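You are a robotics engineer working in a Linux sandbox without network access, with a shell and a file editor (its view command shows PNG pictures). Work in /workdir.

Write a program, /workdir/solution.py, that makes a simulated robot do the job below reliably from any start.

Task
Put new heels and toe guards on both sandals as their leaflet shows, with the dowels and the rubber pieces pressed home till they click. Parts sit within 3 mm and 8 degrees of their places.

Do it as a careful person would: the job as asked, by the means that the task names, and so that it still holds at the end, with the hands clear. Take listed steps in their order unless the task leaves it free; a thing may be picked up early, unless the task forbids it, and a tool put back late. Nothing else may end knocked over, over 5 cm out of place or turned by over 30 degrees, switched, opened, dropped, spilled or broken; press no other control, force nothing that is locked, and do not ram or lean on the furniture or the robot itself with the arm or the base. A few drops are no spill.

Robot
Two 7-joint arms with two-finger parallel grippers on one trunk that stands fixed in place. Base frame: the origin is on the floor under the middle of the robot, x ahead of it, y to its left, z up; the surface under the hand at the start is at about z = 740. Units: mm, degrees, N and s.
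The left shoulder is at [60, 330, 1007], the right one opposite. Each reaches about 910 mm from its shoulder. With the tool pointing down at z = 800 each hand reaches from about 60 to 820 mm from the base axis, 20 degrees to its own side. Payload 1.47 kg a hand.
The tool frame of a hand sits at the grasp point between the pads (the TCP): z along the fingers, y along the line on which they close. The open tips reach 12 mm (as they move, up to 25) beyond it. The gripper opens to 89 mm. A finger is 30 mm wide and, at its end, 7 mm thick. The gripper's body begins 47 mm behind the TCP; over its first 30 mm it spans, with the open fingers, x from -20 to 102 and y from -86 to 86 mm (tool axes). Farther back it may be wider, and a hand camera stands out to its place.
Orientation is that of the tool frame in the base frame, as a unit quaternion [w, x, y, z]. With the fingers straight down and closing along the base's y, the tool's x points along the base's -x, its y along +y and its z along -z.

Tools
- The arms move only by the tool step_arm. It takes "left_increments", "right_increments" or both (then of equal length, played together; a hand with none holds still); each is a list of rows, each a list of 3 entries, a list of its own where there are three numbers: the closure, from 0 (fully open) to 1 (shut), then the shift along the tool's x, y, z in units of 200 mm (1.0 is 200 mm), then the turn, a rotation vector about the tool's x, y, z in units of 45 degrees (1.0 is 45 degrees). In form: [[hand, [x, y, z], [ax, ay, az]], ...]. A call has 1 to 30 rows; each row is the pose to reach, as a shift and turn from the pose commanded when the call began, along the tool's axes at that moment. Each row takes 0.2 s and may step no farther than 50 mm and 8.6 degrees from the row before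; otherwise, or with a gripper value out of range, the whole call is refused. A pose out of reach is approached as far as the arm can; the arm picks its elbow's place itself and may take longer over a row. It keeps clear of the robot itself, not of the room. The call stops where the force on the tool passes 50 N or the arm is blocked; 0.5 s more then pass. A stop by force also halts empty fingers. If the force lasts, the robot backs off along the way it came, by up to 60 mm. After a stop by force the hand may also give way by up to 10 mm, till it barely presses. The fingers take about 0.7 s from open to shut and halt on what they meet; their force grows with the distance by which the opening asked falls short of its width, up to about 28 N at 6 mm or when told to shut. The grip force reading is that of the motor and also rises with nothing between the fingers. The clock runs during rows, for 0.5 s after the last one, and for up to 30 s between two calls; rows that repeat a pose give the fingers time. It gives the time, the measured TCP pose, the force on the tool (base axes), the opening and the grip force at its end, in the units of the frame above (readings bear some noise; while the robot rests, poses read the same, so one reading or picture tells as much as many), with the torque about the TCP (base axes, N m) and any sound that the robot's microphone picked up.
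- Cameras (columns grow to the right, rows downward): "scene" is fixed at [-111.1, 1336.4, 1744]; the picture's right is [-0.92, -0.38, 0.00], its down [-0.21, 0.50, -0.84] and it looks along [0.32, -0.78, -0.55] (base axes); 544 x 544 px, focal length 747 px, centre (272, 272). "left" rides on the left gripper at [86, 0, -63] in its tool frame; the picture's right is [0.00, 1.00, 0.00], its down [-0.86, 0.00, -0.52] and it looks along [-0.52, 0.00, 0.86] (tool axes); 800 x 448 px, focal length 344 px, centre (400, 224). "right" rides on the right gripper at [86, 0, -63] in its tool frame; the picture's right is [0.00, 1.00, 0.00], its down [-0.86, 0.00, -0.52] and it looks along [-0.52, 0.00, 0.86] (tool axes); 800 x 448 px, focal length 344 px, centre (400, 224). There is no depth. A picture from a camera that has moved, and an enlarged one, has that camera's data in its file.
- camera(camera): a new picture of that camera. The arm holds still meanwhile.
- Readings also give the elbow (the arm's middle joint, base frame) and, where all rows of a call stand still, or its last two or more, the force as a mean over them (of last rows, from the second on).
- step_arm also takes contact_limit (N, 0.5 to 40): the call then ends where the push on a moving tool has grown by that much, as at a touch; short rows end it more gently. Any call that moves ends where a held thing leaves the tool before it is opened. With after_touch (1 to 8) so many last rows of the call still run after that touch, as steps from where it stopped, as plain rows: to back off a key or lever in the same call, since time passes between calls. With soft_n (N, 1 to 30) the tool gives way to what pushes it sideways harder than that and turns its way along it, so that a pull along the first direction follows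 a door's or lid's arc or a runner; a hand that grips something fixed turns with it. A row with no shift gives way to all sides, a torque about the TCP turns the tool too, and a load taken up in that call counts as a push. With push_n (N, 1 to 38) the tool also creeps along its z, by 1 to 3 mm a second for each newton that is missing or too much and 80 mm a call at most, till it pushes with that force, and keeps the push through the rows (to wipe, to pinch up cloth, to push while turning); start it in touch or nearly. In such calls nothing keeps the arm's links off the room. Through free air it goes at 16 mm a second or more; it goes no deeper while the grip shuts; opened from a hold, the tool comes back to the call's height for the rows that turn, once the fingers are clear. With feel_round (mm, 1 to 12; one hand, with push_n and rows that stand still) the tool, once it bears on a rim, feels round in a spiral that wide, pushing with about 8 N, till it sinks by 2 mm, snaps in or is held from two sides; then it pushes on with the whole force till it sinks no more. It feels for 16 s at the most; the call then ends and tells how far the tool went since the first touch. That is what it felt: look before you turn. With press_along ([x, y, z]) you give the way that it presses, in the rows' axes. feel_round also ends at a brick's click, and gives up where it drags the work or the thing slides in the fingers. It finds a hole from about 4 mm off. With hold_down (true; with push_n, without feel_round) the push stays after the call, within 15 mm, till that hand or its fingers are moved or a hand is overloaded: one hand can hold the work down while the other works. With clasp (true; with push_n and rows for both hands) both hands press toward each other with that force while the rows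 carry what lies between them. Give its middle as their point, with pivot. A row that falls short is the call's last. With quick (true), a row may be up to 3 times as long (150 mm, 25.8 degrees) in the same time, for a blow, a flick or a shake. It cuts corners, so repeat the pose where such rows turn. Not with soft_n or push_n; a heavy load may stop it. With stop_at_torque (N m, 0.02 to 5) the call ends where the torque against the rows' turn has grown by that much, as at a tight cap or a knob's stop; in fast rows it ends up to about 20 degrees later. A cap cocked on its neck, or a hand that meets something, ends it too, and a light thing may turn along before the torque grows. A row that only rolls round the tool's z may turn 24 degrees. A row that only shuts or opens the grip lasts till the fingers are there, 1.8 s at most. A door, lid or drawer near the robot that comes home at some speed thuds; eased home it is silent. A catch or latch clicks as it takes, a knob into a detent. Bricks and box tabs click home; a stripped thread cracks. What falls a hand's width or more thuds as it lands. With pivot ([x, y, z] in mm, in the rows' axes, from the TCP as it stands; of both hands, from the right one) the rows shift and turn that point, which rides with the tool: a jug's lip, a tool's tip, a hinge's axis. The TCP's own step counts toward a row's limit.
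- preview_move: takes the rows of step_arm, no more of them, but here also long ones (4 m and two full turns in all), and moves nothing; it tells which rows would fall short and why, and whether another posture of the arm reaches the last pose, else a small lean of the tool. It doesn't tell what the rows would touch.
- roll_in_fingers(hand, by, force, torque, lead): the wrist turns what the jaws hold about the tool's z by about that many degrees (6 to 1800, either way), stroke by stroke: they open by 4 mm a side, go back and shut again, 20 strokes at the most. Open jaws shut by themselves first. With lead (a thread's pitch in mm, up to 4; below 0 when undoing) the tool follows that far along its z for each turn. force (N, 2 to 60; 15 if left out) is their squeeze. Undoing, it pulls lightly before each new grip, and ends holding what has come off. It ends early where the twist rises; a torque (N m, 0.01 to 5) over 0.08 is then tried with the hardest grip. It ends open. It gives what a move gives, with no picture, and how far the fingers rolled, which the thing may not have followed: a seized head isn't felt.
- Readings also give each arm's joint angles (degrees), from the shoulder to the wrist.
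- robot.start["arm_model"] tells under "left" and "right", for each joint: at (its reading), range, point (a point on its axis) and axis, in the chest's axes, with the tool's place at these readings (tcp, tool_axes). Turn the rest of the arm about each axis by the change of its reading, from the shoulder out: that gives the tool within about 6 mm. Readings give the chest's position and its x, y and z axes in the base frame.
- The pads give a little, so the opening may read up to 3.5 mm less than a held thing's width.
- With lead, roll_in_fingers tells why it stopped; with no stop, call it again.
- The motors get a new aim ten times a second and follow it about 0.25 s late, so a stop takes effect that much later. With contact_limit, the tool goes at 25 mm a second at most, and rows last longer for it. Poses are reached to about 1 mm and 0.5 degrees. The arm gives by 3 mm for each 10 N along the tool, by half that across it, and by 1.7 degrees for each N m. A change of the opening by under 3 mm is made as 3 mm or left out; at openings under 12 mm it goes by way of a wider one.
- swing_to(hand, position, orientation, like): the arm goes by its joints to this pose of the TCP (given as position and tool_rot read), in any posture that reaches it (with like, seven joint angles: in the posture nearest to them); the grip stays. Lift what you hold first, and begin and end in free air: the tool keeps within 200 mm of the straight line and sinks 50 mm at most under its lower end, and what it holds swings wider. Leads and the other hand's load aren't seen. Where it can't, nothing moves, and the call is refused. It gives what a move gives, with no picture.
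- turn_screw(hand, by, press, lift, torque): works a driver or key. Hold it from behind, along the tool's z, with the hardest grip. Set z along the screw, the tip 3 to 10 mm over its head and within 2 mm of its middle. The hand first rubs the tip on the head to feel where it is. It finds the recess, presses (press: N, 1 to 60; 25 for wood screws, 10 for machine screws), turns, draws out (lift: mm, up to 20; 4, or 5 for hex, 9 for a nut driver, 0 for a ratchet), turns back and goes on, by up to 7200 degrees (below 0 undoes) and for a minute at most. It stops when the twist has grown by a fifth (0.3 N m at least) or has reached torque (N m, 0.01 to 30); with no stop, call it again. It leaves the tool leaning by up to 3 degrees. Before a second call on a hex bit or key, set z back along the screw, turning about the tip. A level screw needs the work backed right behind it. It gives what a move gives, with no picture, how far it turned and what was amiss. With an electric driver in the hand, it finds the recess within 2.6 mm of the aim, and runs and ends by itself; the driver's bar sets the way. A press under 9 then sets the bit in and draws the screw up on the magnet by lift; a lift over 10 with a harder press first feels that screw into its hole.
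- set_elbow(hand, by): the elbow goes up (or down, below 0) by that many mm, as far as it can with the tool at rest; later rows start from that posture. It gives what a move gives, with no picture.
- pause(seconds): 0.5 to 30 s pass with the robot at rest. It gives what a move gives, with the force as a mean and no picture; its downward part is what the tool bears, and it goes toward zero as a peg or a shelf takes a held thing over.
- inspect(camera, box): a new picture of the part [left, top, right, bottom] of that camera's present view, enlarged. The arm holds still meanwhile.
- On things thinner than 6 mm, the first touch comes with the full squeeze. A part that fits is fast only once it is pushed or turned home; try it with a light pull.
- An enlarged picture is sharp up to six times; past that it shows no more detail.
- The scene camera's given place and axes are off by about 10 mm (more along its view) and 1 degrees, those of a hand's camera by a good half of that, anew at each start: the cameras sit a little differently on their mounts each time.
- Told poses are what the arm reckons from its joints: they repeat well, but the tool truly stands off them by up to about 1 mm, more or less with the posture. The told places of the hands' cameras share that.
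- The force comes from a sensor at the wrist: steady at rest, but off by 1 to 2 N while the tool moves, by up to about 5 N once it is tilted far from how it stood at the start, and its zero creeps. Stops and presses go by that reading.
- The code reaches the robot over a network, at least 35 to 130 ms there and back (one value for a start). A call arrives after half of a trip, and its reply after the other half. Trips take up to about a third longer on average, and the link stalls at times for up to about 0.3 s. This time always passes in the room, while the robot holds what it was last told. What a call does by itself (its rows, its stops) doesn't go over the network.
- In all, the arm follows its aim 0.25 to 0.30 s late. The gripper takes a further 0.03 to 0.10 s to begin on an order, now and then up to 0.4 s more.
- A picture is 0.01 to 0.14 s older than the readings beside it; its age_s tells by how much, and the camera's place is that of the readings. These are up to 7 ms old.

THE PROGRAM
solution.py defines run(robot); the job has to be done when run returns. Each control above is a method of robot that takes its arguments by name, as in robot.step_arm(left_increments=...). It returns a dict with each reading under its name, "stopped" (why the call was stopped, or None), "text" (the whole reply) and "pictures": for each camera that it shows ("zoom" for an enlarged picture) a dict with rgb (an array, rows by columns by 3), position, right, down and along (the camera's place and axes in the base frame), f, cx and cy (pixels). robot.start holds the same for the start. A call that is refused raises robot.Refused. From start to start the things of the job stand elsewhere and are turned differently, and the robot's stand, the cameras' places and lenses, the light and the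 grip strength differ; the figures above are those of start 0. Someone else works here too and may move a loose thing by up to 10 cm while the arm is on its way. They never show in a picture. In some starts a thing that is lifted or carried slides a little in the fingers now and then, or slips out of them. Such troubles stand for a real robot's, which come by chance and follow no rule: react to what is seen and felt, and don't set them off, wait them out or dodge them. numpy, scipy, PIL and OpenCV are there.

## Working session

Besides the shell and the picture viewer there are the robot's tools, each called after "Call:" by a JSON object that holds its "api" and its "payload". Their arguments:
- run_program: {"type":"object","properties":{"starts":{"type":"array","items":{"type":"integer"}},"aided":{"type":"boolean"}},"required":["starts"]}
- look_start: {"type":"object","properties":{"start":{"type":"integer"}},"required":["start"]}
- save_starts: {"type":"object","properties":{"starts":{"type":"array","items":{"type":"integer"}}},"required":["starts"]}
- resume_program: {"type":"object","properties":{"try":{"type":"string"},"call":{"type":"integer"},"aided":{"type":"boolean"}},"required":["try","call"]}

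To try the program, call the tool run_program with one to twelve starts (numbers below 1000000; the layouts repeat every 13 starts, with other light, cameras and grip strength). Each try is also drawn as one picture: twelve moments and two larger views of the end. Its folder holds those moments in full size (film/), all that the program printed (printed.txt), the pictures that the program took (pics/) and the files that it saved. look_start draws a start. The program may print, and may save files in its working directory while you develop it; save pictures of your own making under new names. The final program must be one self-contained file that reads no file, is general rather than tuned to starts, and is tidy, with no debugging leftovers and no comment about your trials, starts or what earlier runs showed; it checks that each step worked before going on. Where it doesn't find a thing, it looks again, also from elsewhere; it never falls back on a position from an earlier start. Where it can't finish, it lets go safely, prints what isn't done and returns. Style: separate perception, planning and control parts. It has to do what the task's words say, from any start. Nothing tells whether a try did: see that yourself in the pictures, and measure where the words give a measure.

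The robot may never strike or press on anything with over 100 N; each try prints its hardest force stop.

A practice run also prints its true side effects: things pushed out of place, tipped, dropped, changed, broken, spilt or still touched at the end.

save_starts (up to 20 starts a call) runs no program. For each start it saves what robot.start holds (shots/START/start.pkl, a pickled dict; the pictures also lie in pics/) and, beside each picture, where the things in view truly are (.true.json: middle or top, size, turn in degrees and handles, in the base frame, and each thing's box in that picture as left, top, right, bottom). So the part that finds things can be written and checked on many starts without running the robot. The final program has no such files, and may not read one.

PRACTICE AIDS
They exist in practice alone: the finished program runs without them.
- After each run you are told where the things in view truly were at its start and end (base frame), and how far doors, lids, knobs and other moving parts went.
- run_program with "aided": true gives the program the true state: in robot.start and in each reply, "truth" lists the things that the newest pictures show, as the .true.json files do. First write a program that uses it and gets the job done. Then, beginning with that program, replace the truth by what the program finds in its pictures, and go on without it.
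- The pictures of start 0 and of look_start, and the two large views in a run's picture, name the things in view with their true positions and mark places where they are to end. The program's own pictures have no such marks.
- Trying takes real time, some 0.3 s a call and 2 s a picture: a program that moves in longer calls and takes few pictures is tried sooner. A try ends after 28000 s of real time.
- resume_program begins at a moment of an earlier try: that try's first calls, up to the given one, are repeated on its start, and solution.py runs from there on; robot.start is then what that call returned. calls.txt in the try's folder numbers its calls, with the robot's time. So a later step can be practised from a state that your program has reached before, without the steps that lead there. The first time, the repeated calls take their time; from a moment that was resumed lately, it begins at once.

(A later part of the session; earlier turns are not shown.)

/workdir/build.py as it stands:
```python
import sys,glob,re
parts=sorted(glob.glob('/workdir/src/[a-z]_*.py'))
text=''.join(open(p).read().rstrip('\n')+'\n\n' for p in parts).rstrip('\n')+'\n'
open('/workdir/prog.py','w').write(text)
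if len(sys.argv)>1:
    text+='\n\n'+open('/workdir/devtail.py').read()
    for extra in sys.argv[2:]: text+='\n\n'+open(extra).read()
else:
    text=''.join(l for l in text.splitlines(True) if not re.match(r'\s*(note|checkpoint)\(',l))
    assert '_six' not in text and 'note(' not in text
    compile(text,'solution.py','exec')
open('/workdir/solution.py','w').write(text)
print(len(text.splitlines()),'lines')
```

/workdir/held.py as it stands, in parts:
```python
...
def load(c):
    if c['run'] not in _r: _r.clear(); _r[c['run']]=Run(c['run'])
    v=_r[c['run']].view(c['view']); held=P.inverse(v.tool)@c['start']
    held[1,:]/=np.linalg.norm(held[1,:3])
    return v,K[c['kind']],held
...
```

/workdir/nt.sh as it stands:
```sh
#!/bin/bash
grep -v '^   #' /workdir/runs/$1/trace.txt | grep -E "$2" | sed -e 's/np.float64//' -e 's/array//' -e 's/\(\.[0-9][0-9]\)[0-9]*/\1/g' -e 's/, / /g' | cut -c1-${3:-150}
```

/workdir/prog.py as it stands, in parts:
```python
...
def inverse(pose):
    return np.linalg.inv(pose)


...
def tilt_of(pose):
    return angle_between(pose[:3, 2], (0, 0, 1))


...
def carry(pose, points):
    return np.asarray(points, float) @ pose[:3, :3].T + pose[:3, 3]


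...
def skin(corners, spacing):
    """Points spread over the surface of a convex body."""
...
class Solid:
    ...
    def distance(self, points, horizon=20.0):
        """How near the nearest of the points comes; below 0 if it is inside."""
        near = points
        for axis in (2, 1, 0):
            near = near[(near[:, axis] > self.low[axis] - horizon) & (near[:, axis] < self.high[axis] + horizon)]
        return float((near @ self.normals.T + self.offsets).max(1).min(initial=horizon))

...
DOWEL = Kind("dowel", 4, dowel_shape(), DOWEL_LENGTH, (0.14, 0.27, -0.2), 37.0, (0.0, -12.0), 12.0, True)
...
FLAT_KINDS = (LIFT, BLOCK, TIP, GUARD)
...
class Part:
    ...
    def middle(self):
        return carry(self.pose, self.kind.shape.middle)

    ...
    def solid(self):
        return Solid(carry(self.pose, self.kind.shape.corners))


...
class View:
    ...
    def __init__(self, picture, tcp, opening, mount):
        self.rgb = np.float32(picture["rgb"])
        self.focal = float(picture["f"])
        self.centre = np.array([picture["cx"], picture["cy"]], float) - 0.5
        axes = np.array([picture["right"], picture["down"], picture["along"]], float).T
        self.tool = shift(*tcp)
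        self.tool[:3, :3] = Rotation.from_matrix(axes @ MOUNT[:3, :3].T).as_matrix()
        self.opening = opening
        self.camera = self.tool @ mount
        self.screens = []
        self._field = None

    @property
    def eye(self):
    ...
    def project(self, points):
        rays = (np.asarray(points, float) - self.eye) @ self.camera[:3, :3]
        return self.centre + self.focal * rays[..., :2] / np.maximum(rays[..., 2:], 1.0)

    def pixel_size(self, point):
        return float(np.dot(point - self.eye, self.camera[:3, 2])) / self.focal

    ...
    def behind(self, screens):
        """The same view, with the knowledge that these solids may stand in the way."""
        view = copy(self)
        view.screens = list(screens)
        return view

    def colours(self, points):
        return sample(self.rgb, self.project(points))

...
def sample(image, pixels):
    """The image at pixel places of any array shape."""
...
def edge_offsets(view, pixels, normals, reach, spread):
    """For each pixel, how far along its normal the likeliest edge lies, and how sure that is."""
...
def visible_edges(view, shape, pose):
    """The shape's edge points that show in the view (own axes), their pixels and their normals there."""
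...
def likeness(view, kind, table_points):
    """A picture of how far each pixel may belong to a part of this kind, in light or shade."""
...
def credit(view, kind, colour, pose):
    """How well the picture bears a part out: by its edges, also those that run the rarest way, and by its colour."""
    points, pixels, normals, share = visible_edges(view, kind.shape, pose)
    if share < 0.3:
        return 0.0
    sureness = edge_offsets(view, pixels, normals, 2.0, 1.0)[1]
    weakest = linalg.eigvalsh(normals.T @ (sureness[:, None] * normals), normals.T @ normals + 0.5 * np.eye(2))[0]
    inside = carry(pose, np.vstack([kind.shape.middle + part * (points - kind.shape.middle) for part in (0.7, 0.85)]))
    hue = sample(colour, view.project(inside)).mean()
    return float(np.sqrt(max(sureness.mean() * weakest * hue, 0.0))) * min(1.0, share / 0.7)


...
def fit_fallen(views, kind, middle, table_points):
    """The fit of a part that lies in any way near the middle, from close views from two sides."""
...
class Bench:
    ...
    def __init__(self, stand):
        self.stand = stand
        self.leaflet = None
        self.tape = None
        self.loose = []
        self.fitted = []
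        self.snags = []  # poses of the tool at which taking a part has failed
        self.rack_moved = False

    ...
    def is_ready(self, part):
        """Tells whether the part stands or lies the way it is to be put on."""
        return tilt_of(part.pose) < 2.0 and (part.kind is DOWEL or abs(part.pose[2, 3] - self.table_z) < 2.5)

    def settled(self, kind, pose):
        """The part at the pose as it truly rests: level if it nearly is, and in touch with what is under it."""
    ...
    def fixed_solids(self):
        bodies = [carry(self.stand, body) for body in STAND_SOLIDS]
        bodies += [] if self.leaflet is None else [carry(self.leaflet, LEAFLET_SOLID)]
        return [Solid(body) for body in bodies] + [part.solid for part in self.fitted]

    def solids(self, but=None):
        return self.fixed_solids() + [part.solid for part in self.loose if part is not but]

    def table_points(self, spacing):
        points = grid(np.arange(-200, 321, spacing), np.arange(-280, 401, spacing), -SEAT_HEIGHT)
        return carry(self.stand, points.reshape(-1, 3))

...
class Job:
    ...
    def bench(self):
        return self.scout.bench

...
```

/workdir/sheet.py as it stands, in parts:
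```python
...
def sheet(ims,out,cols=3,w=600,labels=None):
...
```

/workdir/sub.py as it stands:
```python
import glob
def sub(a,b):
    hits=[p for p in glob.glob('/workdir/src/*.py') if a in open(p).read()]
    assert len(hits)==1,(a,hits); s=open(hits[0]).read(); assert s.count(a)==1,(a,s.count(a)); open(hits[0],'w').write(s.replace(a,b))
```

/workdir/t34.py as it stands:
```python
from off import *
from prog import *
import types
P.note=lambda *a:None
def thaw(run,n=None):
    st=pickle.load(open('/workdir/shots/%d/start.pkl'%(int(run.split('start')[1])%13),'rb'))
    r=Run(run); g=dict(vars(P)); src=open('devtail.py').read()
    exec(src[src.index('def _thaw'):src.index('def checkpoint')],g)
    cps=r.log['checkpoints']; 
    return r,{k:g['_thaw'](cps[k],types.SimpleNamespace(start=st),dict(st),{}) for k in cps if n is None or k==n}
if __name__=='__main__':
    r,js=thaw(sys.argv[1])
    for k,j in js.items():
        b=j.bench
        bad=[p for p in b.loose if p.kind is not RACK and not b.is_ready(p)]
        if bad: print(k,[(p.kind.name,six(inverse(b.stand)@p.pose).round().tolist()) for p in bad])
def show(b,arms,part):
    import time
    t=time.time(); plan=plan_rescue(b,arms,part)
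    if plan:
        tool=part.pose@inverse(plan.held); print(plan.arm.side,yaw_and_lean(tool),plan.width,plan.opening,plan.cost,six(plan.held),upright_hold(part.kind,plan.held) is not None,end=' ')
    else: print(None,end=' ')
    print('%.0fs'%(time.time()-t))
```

View /tmp/o.png

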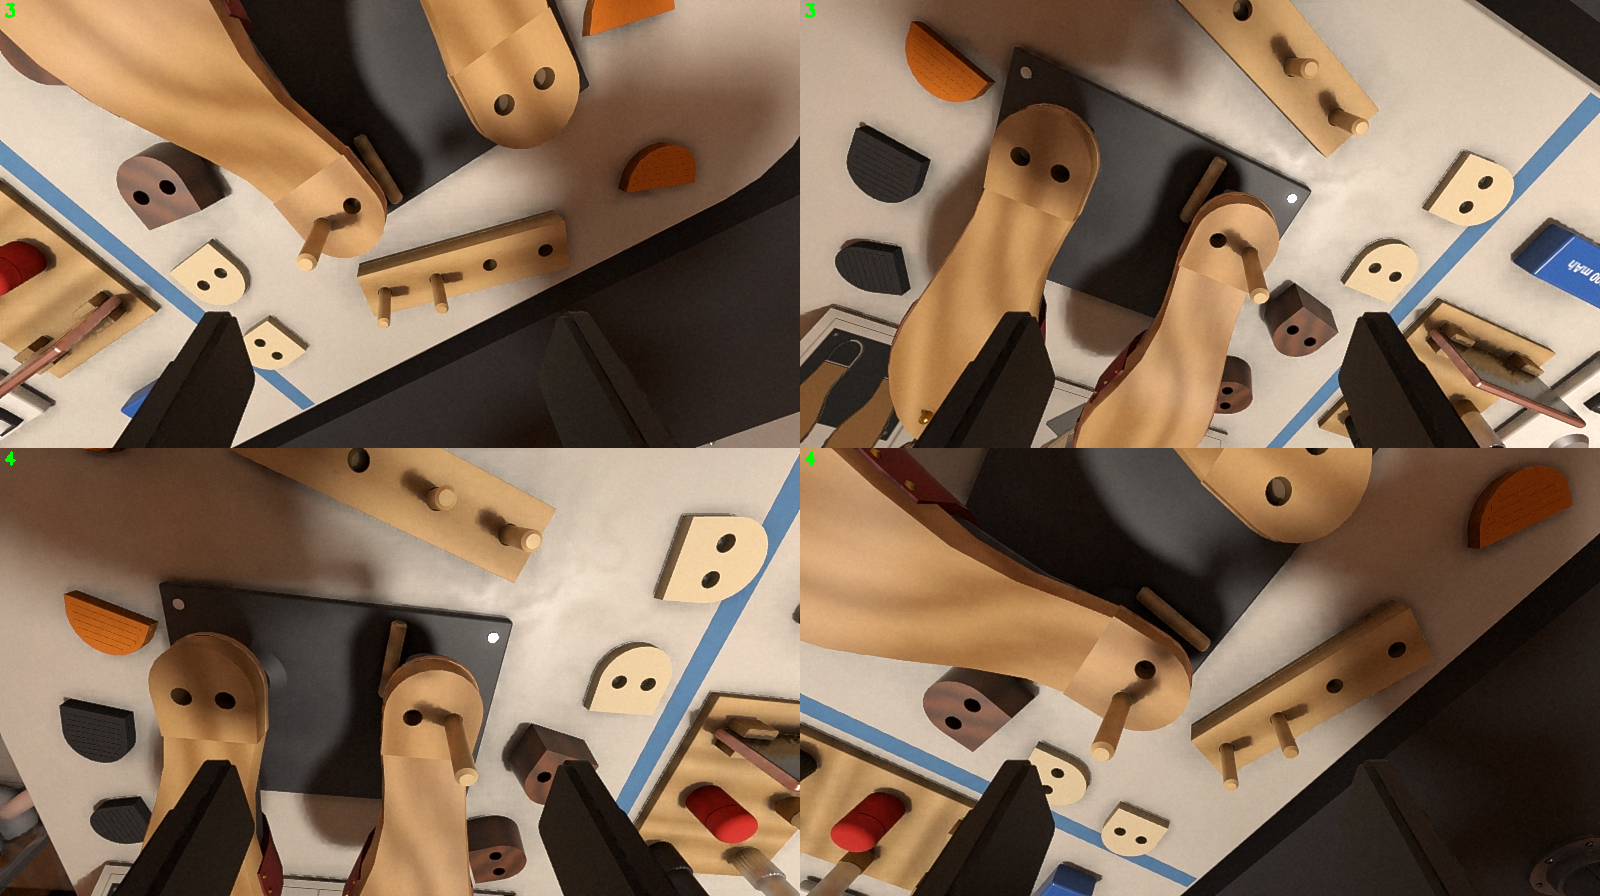

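```bash
cd /workdir && for d in runs/*; do if [ -f $d/trace.txt ]; then n=$(grep -c '^EXAMINE' $d/trace.txt); t=$(grep -c 'CHECKPOINT' $d/trace.txt); [ $n -gt 0 ] && echo -n "$(basename $d):$n:$t "; fi; done; echo; cat t33.py | head -40; nproc; df -h . | tail -1
```

```text
022_start0:10:23 022_start1:10:23 022_start10:15:44 022_start7:45:26 023_start10:5:13 023_start15:1:13 023_start16:1:17 023_start17:5:20 023_start18:2:13 023_start21:1:13 023_start4:2:13 025_start11:31:28 025_start2:25:22 025_start3:12:25 025_start5:7:20 025_start6:9:22 025_start8:31:24 027_start201:1:13 027_start202:4:15 027_start203:1:13 027_start205:193:27 027_start207:1:13 032_start0:253:19 032_start1:9:8 032_start10:27:10 032_start3:187:20 032_start4:25:11 032_start6:5:9 032_start7:15:8 032_start9:3:7 
from off import *
import re,ast
T={};F={}
for d in sorted(glob.glob('runs/02[0-9]_start*')):
    try: r=Run(d.split('/')[-1])
    except Exception: continue
    truth={n:rep['truth'] for n,_,_,rep in r.log['calls'] if rep.get('truth')}
    n=0
    for l in open(d+'/trace.txt'):
        m=re.match(r'\s+#(\d+)',l)
        if m: n=int(m.group(1))
        m=re.match(r'EXAMINE (\D+) (\[.*?\]) (\[.*?\]) tilt (\S+) (\S+) (\S+) ?(\S*)',l)
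        if m:
            name=m.group(1); mid=np.array(ast.literal_eval(m.group(3))); sup=float(m.group(5)); rej=m.group(6)=='True' or m.group(7)=='True'
            if rej: continue
            k=max([q for q in truth if q<=n]); 
            ds=[np.linalg.norm(np.array(t['centre'])-mid) for t in truth[k] if t['name']==name]
            (T if ds and min(ds)<8 else F).setdefault(name,[]).append(sup)
for name in T: print(name,'\n true ',sorted(T[name])[:14],len(T[name]),'\n false',sorted(F.get(name,[]))[::-1][:14],len(F.get(name,[])))
2
/dev/vda        252G  6.7G   75G   9% /
```

```bash
cd /workdir && cp -r src old/src_032 && python3 - <<'E'
from sub import sub
sub('''        self.screens = []
        self._field = None
''','''        self.screens = []
        self.known_edges = None
        self._field = None
''')
sub('''    def colours(self, points):''','''    def knowing(self, parts):
        """The same view, with the knowledge that the edges of these things are not those of another."""
        edges = [carry(part.pose, part.kind.shape.edges(carry(inverse(part.pose), self.eye))[0]) for part in parts]
        view = copy(self)
        view.known_edges = KDTree(self.project(np.vstack(edges))) if edges else None
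        return view

    def unexplained(self, points):
        """Which of the points do not seem to lie on the edge of a known thing."""
        if self.known_edges is None:
            return np.ones(len(points), bool)
        return self.known_edges.query(self.project(points))[0] * self.pixel_size(points.mean(0)) > 1.7

    def colours(self, points):''')
sub('''    if share < 0.3:
        return 0.0
    sureness = edge_offsets(view, pixels, normals, 2.0, 1.0)[1]
''','''    if share < 0.3:
        return 0.0
    own = view.unexplained(carry(pose, points))
    points, pixels, normals, share = points[own], pixels[own], normals[own], share * own.mean()
    if share < 0.2:
        return 0.0
    sureness = edge_offsets(view, pixels, normals, 2.0, 1.0)[1]
''')
E
python3 build.py dev >/dev/null
cat > t41.py <<'E'
"""replays recorded examines with the present code"""
from t34 import *
import re,ast,time
KINDS={k.name:k for k in (DOWEL,)+FLAT_KINDS}
def cases(name,limit=45):
    r,js=thaw(name)
    truth={n:rep['truth'] for n,_,_,rep in r.log['calls'] if rep.get('truth')}
    byn={v['picture']['n']:i for i,v in enumerate(r.log['views'])}
    n=0;cams=[];k=0
    for l in open(r.d+'/trace.txt'):
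        m=re.match(r'\s+#(\d+) (\S+)',l)
        if m:
            n=int(m.group(1))
            if m.group(2)=='camera': cams.append(n)
        m=re.match(r'EXAMINE (\D+) (\[.*?\]) (\[.*?\]) tilt (\S+) (\S+) (\S+) ?(\S*)',l)
        if m:
            k+=1
            if k>limit: return
            kind=KINDS[m.group(1)]; bench=js[max(q for q in js if q<=n)].bench
            if not hasattr(bench,'rack_moved'): bench.rack_moved=False
            tr=[t for q in cams[-2:] for t in truth.get(q,[]) if t['name']==kind.name]
            seated=[p.middle for p in bench.fitted+[p for p in bench.loose if bench.is_ready(p)] if p.kind is kind]
            tr=[np.array(t['centre']) for t in tr if all(np.linalg.norm(np.array(t['centre'])-s)>6 for s in seated)]
            yield dict(run=name,k=k,kind=kind,point=np.array(ast.literal_eval(m.group(2))),mid=np.array(ast.literal_eval(m.group(3))),
                       sup=float(m.group(5)),rej=m.group(6)=='True' or m.group(7)=='True',bench=bench,views=[r.view(byn[q]) for q in cams[-2:]],truth=tr)
if __name__=='__main__':
    out=[]
    for name in sys.argv[2:]:
        try:
            for c in cases(name):
                b=c['bench']; kind=c['kind']
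                res={}
                for mode in (0,1):
                    views=[v.behind(b.solids()) for v in c['views']]
                    if mode: views=[v.knowing(b.loose+b.fitted) for v in views]
                    fit=fit_fallen(views,kind,c['point'],b.table_points(15.0))
                    part=b.settled(kind,fit.pose)
                    pts=carry(part.pose,skin(kind.shape.corners,4.0))
                    res[mode]=dict(sup=fit.support,mid=part.middle,tilt=tilt_of(part.pose),pose=part.pose,raw=fit.pose,
                        true=min([np.linalg.norm(t-part.middle) for t in c['truth']],default=99),
                        sunk=b.table_z-pts[:,2].min(),inside=min(s.distance(part.middle[None]) for s in b.fixed_solids()),
                        overlap=min([p.solid.distance(pts) for p in b.loose+b.fitted],default=20))
                out.append(dict(run=name,k=c['k'],kind=kind.name,old=(c['sup'],c['rej']),res=res))
        except Exception as e: print(name,repr(e))
        pickle.dump(out,open(sys.argv[1],'wb'))
E
export OMP_NUM_THREADS=1 OPENBLAS_NUM_THREADS=1
(python3 t41.py /tmp/exA.pkl 032_start0 032_start1 032_start10 032_start7 032_start9 022_start0 022_start1 022_start10 025_start11 025_start2 025_start3 > /tmp/exA.log 2>&1 &
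python3 t41.py /tmp/exB.pkl 032_start3 032_start4 032_start6 022_start7 025_start5 025_start6 025_start8 023_start10 023_start17 027_start202 027_start205 > /tmp/exB.log 2>&1 ; wait); cat /tmp/ex?.log
```

```text
Still running in the background as job /tmp/bash_jobs.1000/37f733acdcab (pid 10022).
```

```bash
cd /workdir && cat /tmp/bash_jobs.1000/37f733acdcab/stdout /tmp/bash_jobs.1000/37f733acdcab/stderr; cat > t42.py <<'E'
import pickle,numpy as np
D=sum([pickle.load(open(f,'rb')) for f in ('/tmp/exA.pkl','/tmp/exB.pkl')],[])
print(len(D))
for kind in sorted({d['kind'] for d in D}):
    print('==',kind)
    for mode in (0,1):
        R=[(d,d['res'][mode]) for d in D if d['kind']==kind]
        T=[r for d,r in R if r['true']<8]; F=[r for d,r in R if r['true']>=8]
        tag=lambda r:'%.2f'%r['sup']+('s' if r['sunk']>3 else '')+('i' if r['inside']<0 else '')+('o%d'%-r['overlap'] if r['overlap']<-2 else '')
        print(mode,'true',len(T),' '.join(tag(r) for r in sorted(T,key=lambda r:r['sup'])[:22]))
        print(mode,'false',len(F),' '.join(tag(r) for r in sorted(F,key=lambda r:-r['sup'])[:22]))
E
python3 t42.py
```

```text
027_start202 EOFError('Ran out of input')
027_start205 EOFError('Ran out of input')
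379
== dowel
0 true 67 0.54 0.55o2 0.60i 0.61 0.61 0.65 0.65 0.65 0.66 0.67s 0.69 0.69 0.69 0.70 0.71 0.71 0.71 0.72 0.72 0.73 0.73 0.74
0 false 149 0.70o10 0.68o4 0.65so8 0.65o10 0.64i 0.63 0.63o4 0.62o4 0.62o10 0.60so8 0.58 0.58 0.57o7 0.56 0.56o8 0.56o4 0.56s 0.56o6 0.55o3 0.55 0.55 0.55o7
1 true 64 0.54o2 0.54 0.59 0.60 0.60i 0.65 0.65 0.65 0.66 0.67s 0.69 0.69 0.69 0.70 0.70 0.71 0.71 0.71 0.71 0.72 0.73 0.74
1 false 152 0.63 0.56s 0.55o3 0.54 0.54 0.53 0.53 0.53s 0.53s 0.52 0.52s 0.52 0.52 0.52 0.52 0.51 0.50s 0.50 0.50i 0.49 0.49 0.48
== heel block
0 true 13 0.53 0.60 0.68 0.70 0.73 0.77 0.83 0.87 0.87 0.88 0.88 0.89 0.90
0 false 37 0.79io3 0.77io4 0.75io3 0.74io4 0.67io3 0.67io3 0.64io3 0.61io4 0.37s 0.36s 0.36io3 0.35o14 0.34s 0.34so10 0.33so10 0.33so10 0.32so10 0.31so10 0.31so10 0.30so10 0.30s 0.30so10
1 true 13 0.53 0.60 0.69 0.70 0.73 0.77 0.83 0.87 0.87 0.88 0.88 0.89 0.90
1 false 37 0.37s 0.36s 0.34s 0.31so10 0.31so10 0.30so10 0.30s 0.28so10 0.27s 0.27 0.26o14 0.26so10 0.25so10 0.25so10 0.24s 0.24o14 0.24o10 0.22so10 0.21io6 0.21so10 0.21o14 0.19io14
== heel lift
0 true 17 0.85 0.86 0.86 0.86 0.87 0.88 0.88 0.88 0.89 0.89 0.89 0.90 0.91 0.91 0.91 0.92 0.93
0 false 21 0.54s 0.50s 0.48s 0.47 0.43s 0.42so5 0.42 0.40so5 0.38s 0.37 0.36o5 0.35 0.34o5 0.33o3 0.32so10 0.32s 0.32 0.31o5 0.29 0.26 0.24i
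1 true 17 0.85 0.86 0.86 0.87 0.87 0.88 0.88 0.88 0.89 0.89 0.89 0.90 0.91 0.91 0.91 0.92 0.94
1 false 21 0.54s 0.50s 0.48s 0.47 0.43s 0.38s 0.33 0.32s 0.30 0.30o4 0.27 0.25 0.25 0.25s 0.24s 0.24i 0.24 0.23s 0.22 0.19so7 0.18
== heel tip
0 true 21 0.58 0.66 0.69 0.81 0.83 0.84 0.84 0.85 0.86 0.87 0.87 0.89 0.91 0.91 0.91 0.93 0.93 0.93 0.94 0.94 0.95
0 false 30 0.57o4 0.57o4 0.55o4 0.54 0.54 0.53 0.51 0.51 0.51i 0.50 0.49 0.48 0.47 0.47 0.47s 0.44 0.44 0.44 0.43 0.41 0.41 0.39s
1 true 21 0.58 0.66 0.69 0.81 0.83 0.84 0.84 0.85 0.86 0.87 0.87 0.89 0.91 0.91 0.91 0.93 0.93 0.93 0.94 0.94 0.95
1 false 30 0.54 0.54 0.53 0.51 0.51 0.51i 0.50 0.49 0.48o4 0.48 0.47 0.47 0.47s 0.44 0.43 0.41 0.41 0.40 0.39s 0.39 0.39s 0.39s
== toe guard
0 true 17 0.54 0.60 0.61o3 0.65 0.80 0.82 0.85 0.85 0.86 0.87 0.87 0.88 0.88 0.88 0.89 0.90 0.90
0 false 7 0.94o3 0.93o3 0.93o3 0.90i 0.89i 0.87i 0.67o4
1 true 16 0.52 0.60 0.65 0.81 0.84 0.85 0.86 0.87 0.87 0.87 0.88 0.88 0.88 0.89 0.90 0.90
1 false 8 0.36 0.25 0.23o4 0.20o4 0.14o4 0.13 0.11so4 0.09io4
```

```bash
cd /workdir && cat >> t42.py <<'E'
np.set_printoptions(precision=1,suppress=True)
for d in D:
    a,b=d['res'][0],d['res'][1]
    if (a['true']<8)!=(b['true']<8) or (b['true']>=8 and b['sup']>0.515 and d['kind']=='dowel') or (b['true']<8 and b['sup']<0.62):
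        print(d['run'],d['k'],d['kind'],*[(round(r['sup'],2),r['mid'],round(r['tilt']),round(r['true'])) for r in (a,b)])
E
python3 t42.py | tail -32 | sed 's/array//g'
```

```text
0 false 7 0.94o3 0.93o3 0.93o3 0.90i 0.89i 0.87i 0.67o4
1 true 16 0.52 0.60 0.65 0.81 0.84 0.85 0.86 0.87 0.87 0.87 0.88 0.88 0.88 0.89 0.90 0.90
1 false 8 0.36 0.25 0.23o4 0.20o4 0.14o4 0.13 0.11so4 0.09io4
032_start0 3 dowel (np.float64(0.47), ([378.4,  27.7, 818. ]), 90, 63) (np.float64(0.53), ([377.5,  19.9, 803.9]), 10, 49)
032_start0 4 dowel (np.float64(0.63), ([363.7,  21.6, 784.1]), 35, 32) (np.float64(0.63), ([363.7,  21.6, 784.1]), 35, 32)
032_start0 11 dowel (np.float64(0.53), ([399.2, 307.5, 729. ]), 90, 283) (np.float64(0.53), ([399.2, 307.5, 729. ]), 90, 283)
032_start0 26 dowel (np.float64(0.6), ([375.4,  27. , 755.5]), 90, 1) (np.float64(0.6), ([375.4,  27. , 755.5]), 90, 1)
032_start7 3 dowel (np.float64(0.54), ([ 321.9, -109.3,  745.2]), 90, 0) (np.float64(0.54), ([ 321.9, -109.3,  745.2]), 90, 0)
032_start7 5 dowel (np.float64(0.61), ([ 321.3, -112.3,  746.5]), 87, 4) (np.float64(0.59), ([ 321.2, -112.2,  745.2]), 90, 3)
022_start1 2 dowel (np.float64(0.82), ([429.6,  21.8, 749.5]), 84, 5) (np.float64(0.28), ([435.7,  22. , 776.6]), 0, 32)
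022_start1 3 dowel (np.float64(0.9), ([429.7,  21.5, 748.7]), 90, 4) (np.float64(0.29), ([434. ,  16.6, 777.7]), 0, 33)
022_start1 4 dowel (np.float64(0.91), ([429.6,  21.2, 748.2]), 90, 3) (np.float64(0.25), ([428.9,  18. , 752.4]), 90, 8)
022_start1 8 toe guard (np.float64(0.6), ([497.1, -37.5, 766.8]), 95, 1) (np.float64(0.6), ([497.1, -37.5, 766.8]), 95, 1)
025_start11 3 dowel (np.float64(0.53), ([404.2, 349.8, 740.8]), 59, 274) (np.float64(0.53), ([404.2, 349.8, 740.8]), 59, 274)
025_start11 4 dowel (np.float64(0.52), ([396. , 351.7, 784. ]), 17, 273) (np.float64(0.52), ([396. , 351.7, 784. ]), 17, 273)
025_start11 5 dowel (np.float64(0.52), ([402.1, 359.2, 767.6]), 48, 281) (np.float64(0.52), ([402.1, 359.2, 767.6]), 48, 281)
025_start11 6 dowel (np.float64(0.56), ([412.2, 347.4, 728.8]), 30, 275) (np.float64(0.56), ([412.2, 347.4, 728.8]), 30, 275)
025_start11 9 dowel (np.float64(0.52), ([388.2, 349.8, 742.1]), 68, 270) (np.float64(0.52), ([388.2, 349.8, 742.1]), 68, 270)
025_start11 10 dowel (np.float64(0.52), ([398.8, 362.2, 769.2]), 57, 283) (np.float64(0.52), ([398.8, 362.2, 769.2]), 57, 283)
025_start11 18 dowel (np.float64(0.52), ([576.2, 352.2, 744.9]), 90, 357) (np.float64(0.52), ([576.2, 352.2, 744.9]), 90, 357)
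025_start11 19 dowel (np.float64(0.54), ([386.3, 447.1, 744.9]), 90, 366) (np.float64(0.54), ([386.3, 447.1, 744.9]), 90, 366)
025_start3 5 heel block (np.float64(0.6), ([551.7, 230.6, 755.3]), 0, 1) (np.float64(0.6), ([551.7, 230.6, 755.3]), 0, 1)
032_start3 6 dowel (np.float64(0.46), ([396.6,  36.3, 840.4]), 40, 1166) (np.float64(0.54), ([404.9,  31.7, 821.5]), 90, 1147)
032_start3 34 dowel (np.float64(0.53), ([402.1, 299.5, 760.7]), 41, 1308) (np.float64(0.53), ([402.1, 299.5, 760.7]), 41, 1308)
032_start4 8 dowel (np.float64(0.55), ([308.8, -29.9, 786. ]), 25, 110) (np.float64(0.55), ([308.8, -29.9, 786. ]), 25, 110)
032_start4 9 dowel (np.float64(0.55), ([ 315.2, -134.2,  743.2]), 90, 3) (np.float64(0.54), ([ 315.2, -134.2,  743.2]), 90, 3)
032_start4 24 dowel (np.float64(0.61), ([ 316.9, -133.6,  745.5]), 90, 3) (np.float64(0.6), ([ 316.9, -133.6,  745.5]), 90, 3)
022_start7 41 heel tip (np.float64(0.58), ([430.3,  37. , 773.6]), 92, 1) (np.float64(0.58), ([430.3,  37. , 773.6]), 92, 1)
022_start7 43 toe guard (np.float64(0.54), ([459.1,  51. , 754.8]), 0, 0) (np.float64(0.52), ([459.1,  51. , 754.8]), 0, 0)
022_start7 45 toe guard (np.float64(0.61), ([458.7,  51.7, 759.7]), 0, 5) (np.float64(0.36), ([454.7,  27.3, 788.9]), 61, 42)
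025_start5 3 heel block (np.float64(0.53), ([397. , 188.2, 767.7]), 95, 3) (np.float64(0.53), ([397. , 188.2, 767.7]), 95, 3)
023_start10 4 dowel (np.float64(0.52), ([536.1, 254.4, 742.8]), 90, 287) (np.float64(0.52), ([536.1, 254.4, 742.8]), 90, 287)
```

```bash
cd /workdir && cat > t43.py <<'E'
from t41 import *
D={(d['run'],d['k']):d for f in ('/tmp/exA.pkl','/tmp/exB.pkl') for d in pickle.load(open(f,'rb'))}
ims=[]
for a in sys.argv[1:]:
    name,k=a.split(':'); k=int(k)
    c=[c for c in cases(name,k) if c['k']==k][0]; b=c['bench']; kind=c['kind']; pose=D[name,k]['res'][1]['raw']
    for v in c['views']:
        v=v.behind(b.solids()).knowing(b.loose+b.fitted); col=likeness(v,kind,b.table_points(15.0))
        points,pixels,normals,share=visible_edges(v,kind.shape,pose)
        s=edge_offsets(v,pixels,normals,2.0,1.0)[1]
        inside=carry(pose,np.vstack([kind.shape.middle+p*(points-kind.shape.middle) for p in (0.7,0.85)]))
        print(a,'share %.2f sure %.2f hue %.2f credit %.2f'%(share,s.mean(),sample(col,v.project(inside)).mean(),credit(v,kind,col,pose)))
        u,w=np.int32(v.project(carry(pose,kind.shape.middle))); im=cv2.copyMakeBorder(bgr(v),90,90,90,90,0)
        ims.append(cv2.resize(im[w+10:w+170,u+10:u+170],None,fx=2.5,fy=2.5,interpolation=cv2.INTER_CUBIC))
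sheet(ims,'/tmp/o.png',4,400)
E
python3 t43.py 032_start7:3 032_start4:9 032_start7:5 032_start4:24
```

```text
032_start7:3 share 1.00 sure 0.61 hue 0.95 credit 0.54
032_start7:3 share 1.00 sure 0.56 hue 0.93 credit 0.54
032_start4:9 share 0.91 sure 0.62 hue 0.66 credit 0.48
032_start4:9 share 0.96 sure 0.67 hue 1.00 credit 0.59
032_start7:5 share 1.00 sure 0.76 hue 0.64 credit 0.55
032_start7:5 share 1.00 sure 0.72 hue 0.95 credit 0.63
032_start4:24 share 1.00 sure 0.65 hue 0.99 credit 0.66
032_start4:24 share 1.00 sure 0.61 hue 0.99 credit 0.54
```

View /tmp/o.png

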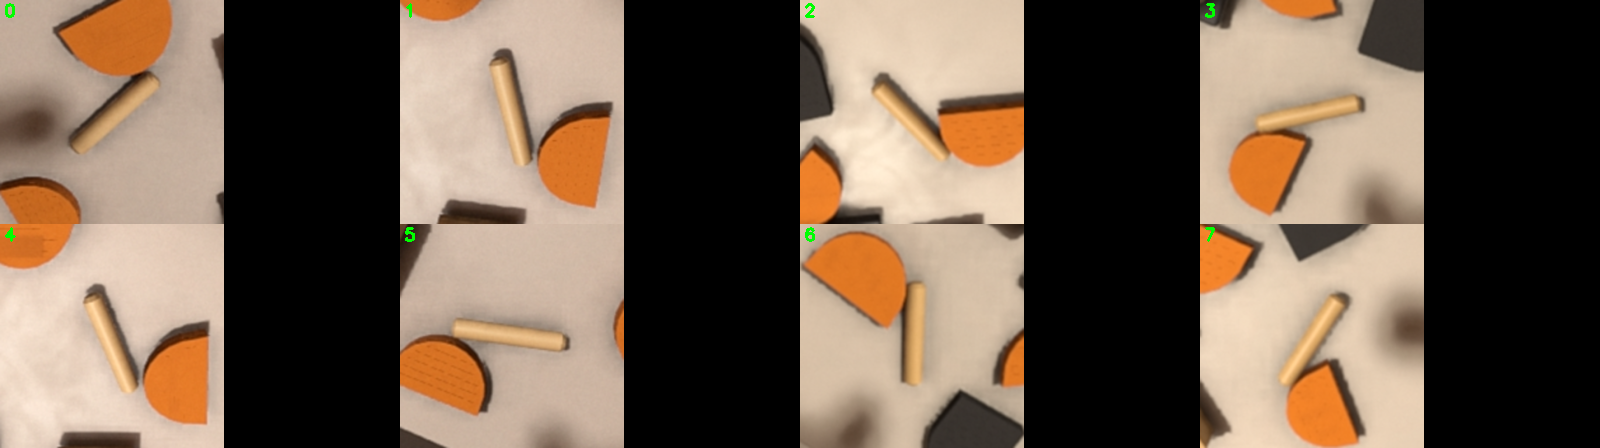

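```bash
cd /workdir && ./nt.sh 032_start6 'DROP|TROUBLE|PLAN|DRAG|EXAMINE|TRUE|INSPECT|END|PRESS|ENTER|CHECKPOINT|HANDOVER|LAY|UNSURE|HOLD|HELD' 170;  ./nt.sh 032_start9 'DROP|TROUBLE|PLAN|DRAG|EXAMINE|TRUE|CHECKPOINT|HANDOVER|LAY|UNSURE' 170
```

```text
CHECKPOINT 43
PLAN dowel left [309.46 -153.03 773.05] ((117.27) ([0. 0. 0.])) 10.0 0.0 False
HELD [0.21 0.0 -0.29 -0.1 -0.2 -0.0] 0.87 TARGET [0.09 -0.03 0.0 0.0 0.0 -0.0] 0.88
ENTER dowel 8.0 4.5 8.4
END True -0.8 11.1
INSPECT dowel [0.24 0.28 0.01 1.34 0.2 0.0] 0.9
CHECKPOINT 75
PLAN dowel left [299.89 -109.06 773.05] ((102.27) ([0. 0. 0.])) 10.0 0.0 False
HELD [0.29 0.42 -0.2 -0.28 -0.04 -0.0] 0.89 TARGET [-0.01 -0.01 0.0 0.0 0.0 -0.0] 0.9
DROP dowel [379.1 -50.5 941.2]
TROUBLE Slipped('it left the fingers')
CHECKPOINT 84
INSPECT dowel [0.21 0.68 0.14 4.77 -1.3 -0.06] 0.54
EXAMINE dowel [378.12 -96.02 759.07] [377.93 -94.15 755.05] tilt 89.99 0.76 False False
  TRUE [([-2.0 14.0 15.0] [378.0 -96.0 755.0] 90)]
PLAN dowel left [377.93 -94.15 755.05] ((89.88) ([-4.22e-32 -1.06e-29  0.00e+00])) 10.0 5.4 True
TROUBLE Trouble('the left hand met something on its way')
CHECKPOINT 110
HOLD [-0.25 -0.63 0.2 -0.87 1.82 -0.0] 0.47
LAY [374.42 54.85 746.73 -71.31 70.23 69.31]
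EXAMINE dowel [373.54 98.99 752.37] [373.72 98.68 745.19] tilt 89.69 0.65 False False
  TRUE [([-5.0 209.0 5.0] [374.0 99.0 745.0] 90)]
PLAN dowel left [373.72 98.68 745.19] ((89.83) ([4.16e-29 4.56e-27 0.00e+00])) 10.0 3.72 True
HOLD [0.45 -0.06 0.34 -0.13 -0.57 0.0] 0.88
HANDOVER left ((89.79) ([-0.48 45.43  0.        ])) (np.float64(-149.98) array([-39.18  23.01   0.        ])) 10.0 1.63
HOLD [-0.23 0.26 -0.3 -0.7 -0.49 -0.0] 0.87
HELD [0.21 -0.38 -0.29 -0.11 -0.03 0.0] 0.94 TARGET [0.25 0.11 0.0 0.0 0.0 -0.0] 0.93
ENTER dowel 9.97 5.17 7.0
END True -0.33 10.5
INSPECT dowel [0.2 -0.29 -0.0 -0.9 -0.29 -0.0] 0.9
CHECKPOINT 176
PLAN dowel right [290.05 -65.04 773.05] ((102.27) ([0. 0. 0.])) 10.0 0.0 False
HELD [-0.93 -0.21 -0.2 -0.41 0.07 0.0] 0.88 TARGET [-0.04 -0.09 0.0 0.0 0.0 -0.0] 0.88
DROP dowel [378.6 -147.6 941.7]
TROUBLE Slipped('it left the fingers')
CHECKPOINT 188
INSPECT dowel [-0.51 -0.09 0.17 -0.3 4.56 0.01] 0.43
EXAMINE dowel [378.69 -126.9 757.68] [378.88 -126.76 754.85] tilt 89.94 0.71 False False
  TRUE [([-1.0 -17.0 15.0] [379.0 -127.0 755.0] 90)]
PLAN dowel right [378.88 -126.76 754.85] ((-90.44) ([ 6.62e-19 -7.00e+00  0.00e+00])) 10.0 6.72 True
HOLD [-5.3 0.73 -4.51 2.46 25.02 -0.51] 0.48
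HANDOVER right ((108.69) ([-34.63 -54.06   0.        ])) (np.float64(-77.37) array([  1.48 -64.18   0.        ])) 10.0 2.8
HOLD [-0.25 0.13 -0.12 1.38 0.72 -0.0] 0.47
HELD [0.2 -0.33 0.02 -0.6 0.12 -0.0] 0.53 TARGET [-0.16 0.11 0.0 0.0 0.0 -0.0] 0.85
ENTER dowel 4.97 4.97 2.2
END False -10.03 12.1
UNSURE 0.22 0.58 -10.48
INSPECT dowel [0.08 -0.06 -0.02 3.95 -0.09 -0.0] 0.47
PRESS [379.83 -159.14 883.32 127.28 -127.28 -0.0]
END False -4.32 0.1
TROUBLE Trouble('the dowel is -4.3 mm off its height')
CHECKPOINT 261
EXAMINE dowel [378.98 -182.18 825.22] [378.87 -184.1 818.88] tilt 90.0 0.78 False False
  TRUE [([-1.0 -74.0 80.0] [379.0 -184.0 820.0] 90)]
PLAN dowel right [378.87 -184.1 818.88] ((89.03) ([-1.91e-18 -7.00e+00  0.00e+00])) 10.0 6.27 True
HOLD [-1.79 0.72 -0.06 -0.23 0.29 0.0] 0.51
HANDOVER right ((95.17) ([-12.84   -47.91   0.        ])) (np.float64(174.91) array([47.93   12.76  0.        ])) 10.0 1.48
HOLD [-0.11 1.97 0.17 -0.64 0.07 -0.0] 0.77
HELD [0.0 -0.61 0.14 -0.39 -0.07 -0.0] 0.84 TARGET [0.19 0.1 0.0 0.0 0.0 -0.0] 0.85
ENTER dowel 10.02 4.92 6.4
END True -1.48 12.7
INSPECT dowel [0.03 0.16 0.24 1.61 0.31 0.0] 0.84
CHECKPOINT 321
PLAN dowel left [280.31 -21.3 773.05] ((102.44) ([0. 0. 0.])) 10.0 0.0 False
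HELD [-0.2 0.06 0.15 -0.55 0.04 0.0] 0.87 TARGET [-0.12 -0.01 0.0 0.0 0.0 -0.0] 0.86
DROP dowel [380.2 -171.6 942.1]
TROUBLE Slipped('it left the fingers')
CHECKPOINT 330
INSPECT dowel [-0.44 -0.64 -0.02 -5.89 3.78 0.03] 0.4
EXAMINE dowel [424.51 -319.91 753.52] [424.06 -319.29 754.82] tilt 90.0 0.85 False False
  TRUE [([44.0 -209.0 15.0] [424.0 -319.0 755.0] 90)]
PLAN dowel right [424.06 -319.29 754.82] ((100.56) ([-3.02e-32  1.82e-31  0.00e+00])) 10.0 5.17 True
HOLD [-0.62 -0.71 0.47 0.08 -1.0 -0.0] 0.82
HANDOVER right ((-90.20) ([-0.53 44.51  0.        ])) (np.float64(135.60) array([32.07  30.87  0.        ])) 10.0 1.15
HOLD [1.35 1.59 0.17 0.25 -0.12 0.0] 0.83
HELD [-0.26 -0.51 0.34 -0.3 -0.03 -0.0] 0.78 TARGET [-0.24 0.12 0.0 0.0 0.0 -0.0] 0.86
ENTER dowel 8.79 5.99 7.1
END True -0.01 12.0
INSPECT dowel [-0.29 -0.14 0.01 -0.72 0.16 -0.0] 0.81
CHECKPOINT 42
PLAN dowel left [277.02 -69.73 773.42] ((91.21) ([0. 0. 0.])) 10.0 0.0 False
CHECKPOINT 67
PLAN dowel left [276.07 -24.74 773.42] ((91.21) ([0. 0. 0.])) 10.0 0.0 False
CHECKPOINT 90
PLAN dowel left [275.12 20.25 773.42] ((91.21) ([0. 0. 0.])) 10.0 0.0 False
DROP dowel [379.7 -48.5 940.4]
TROUBLE Slipped('it left the fingers')
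CHECKPOINT 99
EXAMINE dowel [379.01 -28.34 752.75] [379.31 -28.28 755.42] tilt 90.0 0.93 False False
  TRUE [([-1.0 -18.0 15.0] [379.0 -28.0 755.0] 90)]
PLAN dowel left [379.31 -28.28 755.42] ((91.48) ([-5.50e-36 -2.16e-33  0.00e+00])) 10.0 5.17 True
TROUBLE Trouble('the left hand met something on its way')
CHECKPOINT 136
LAY [374.82 -174.81 753.11 74.8 75.68 -64.52]
EXAMINE dowel [375.9 -182.82 745.34] [375.69 -182.65 744.82] tilt 90.0 0.87 False False
  TRUE [([-4.0 -173.0 5.0] [376.0 -183.0 745.0] 90)]
PLAN dowel right [375.69 -182.65 744.82] ((-91.48) ([ 1.33e-19 -7.00e+00  0.00e+00])) 10.0 6.68 True
HANDOVER right ((88.36) ([  4.69 -49.06   0.        ])) (np.float64(92.04) array([ 5.04 49.03  0.        ])) 10.0 1.0
CHECKPOINT 205
PLAN dowel left [274.3 65.27 773.42] ((91.24) ([0. 0. 0.])) 10.0 0.0 False
DROP dowel [380.3 -71.0 941.1]
TROUBLE Slipped('it left the fingers')
CHECKPOINT 214
EXAMINE dowel [380.62 -184.33 747.83] [380.68 -185.33 744.81] tilt 90.0 0.91 False False
  TRUE [([0.0 -176.0 5.0] [380.0 -186.0 745.0] 90)]
PLAN dowel right [380.68 -185.33 744.81] ((-90.32) ([-1.08e-37  8.12e-35  0.00e+00])) 10.0 5.16 True
HANDOVER right ((-89.69) ([ 0.45 45.40  0.        ])) (np.float64(-165.11) array([ 43.93 -11.45   0.        ])) 10.0 1.71
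```

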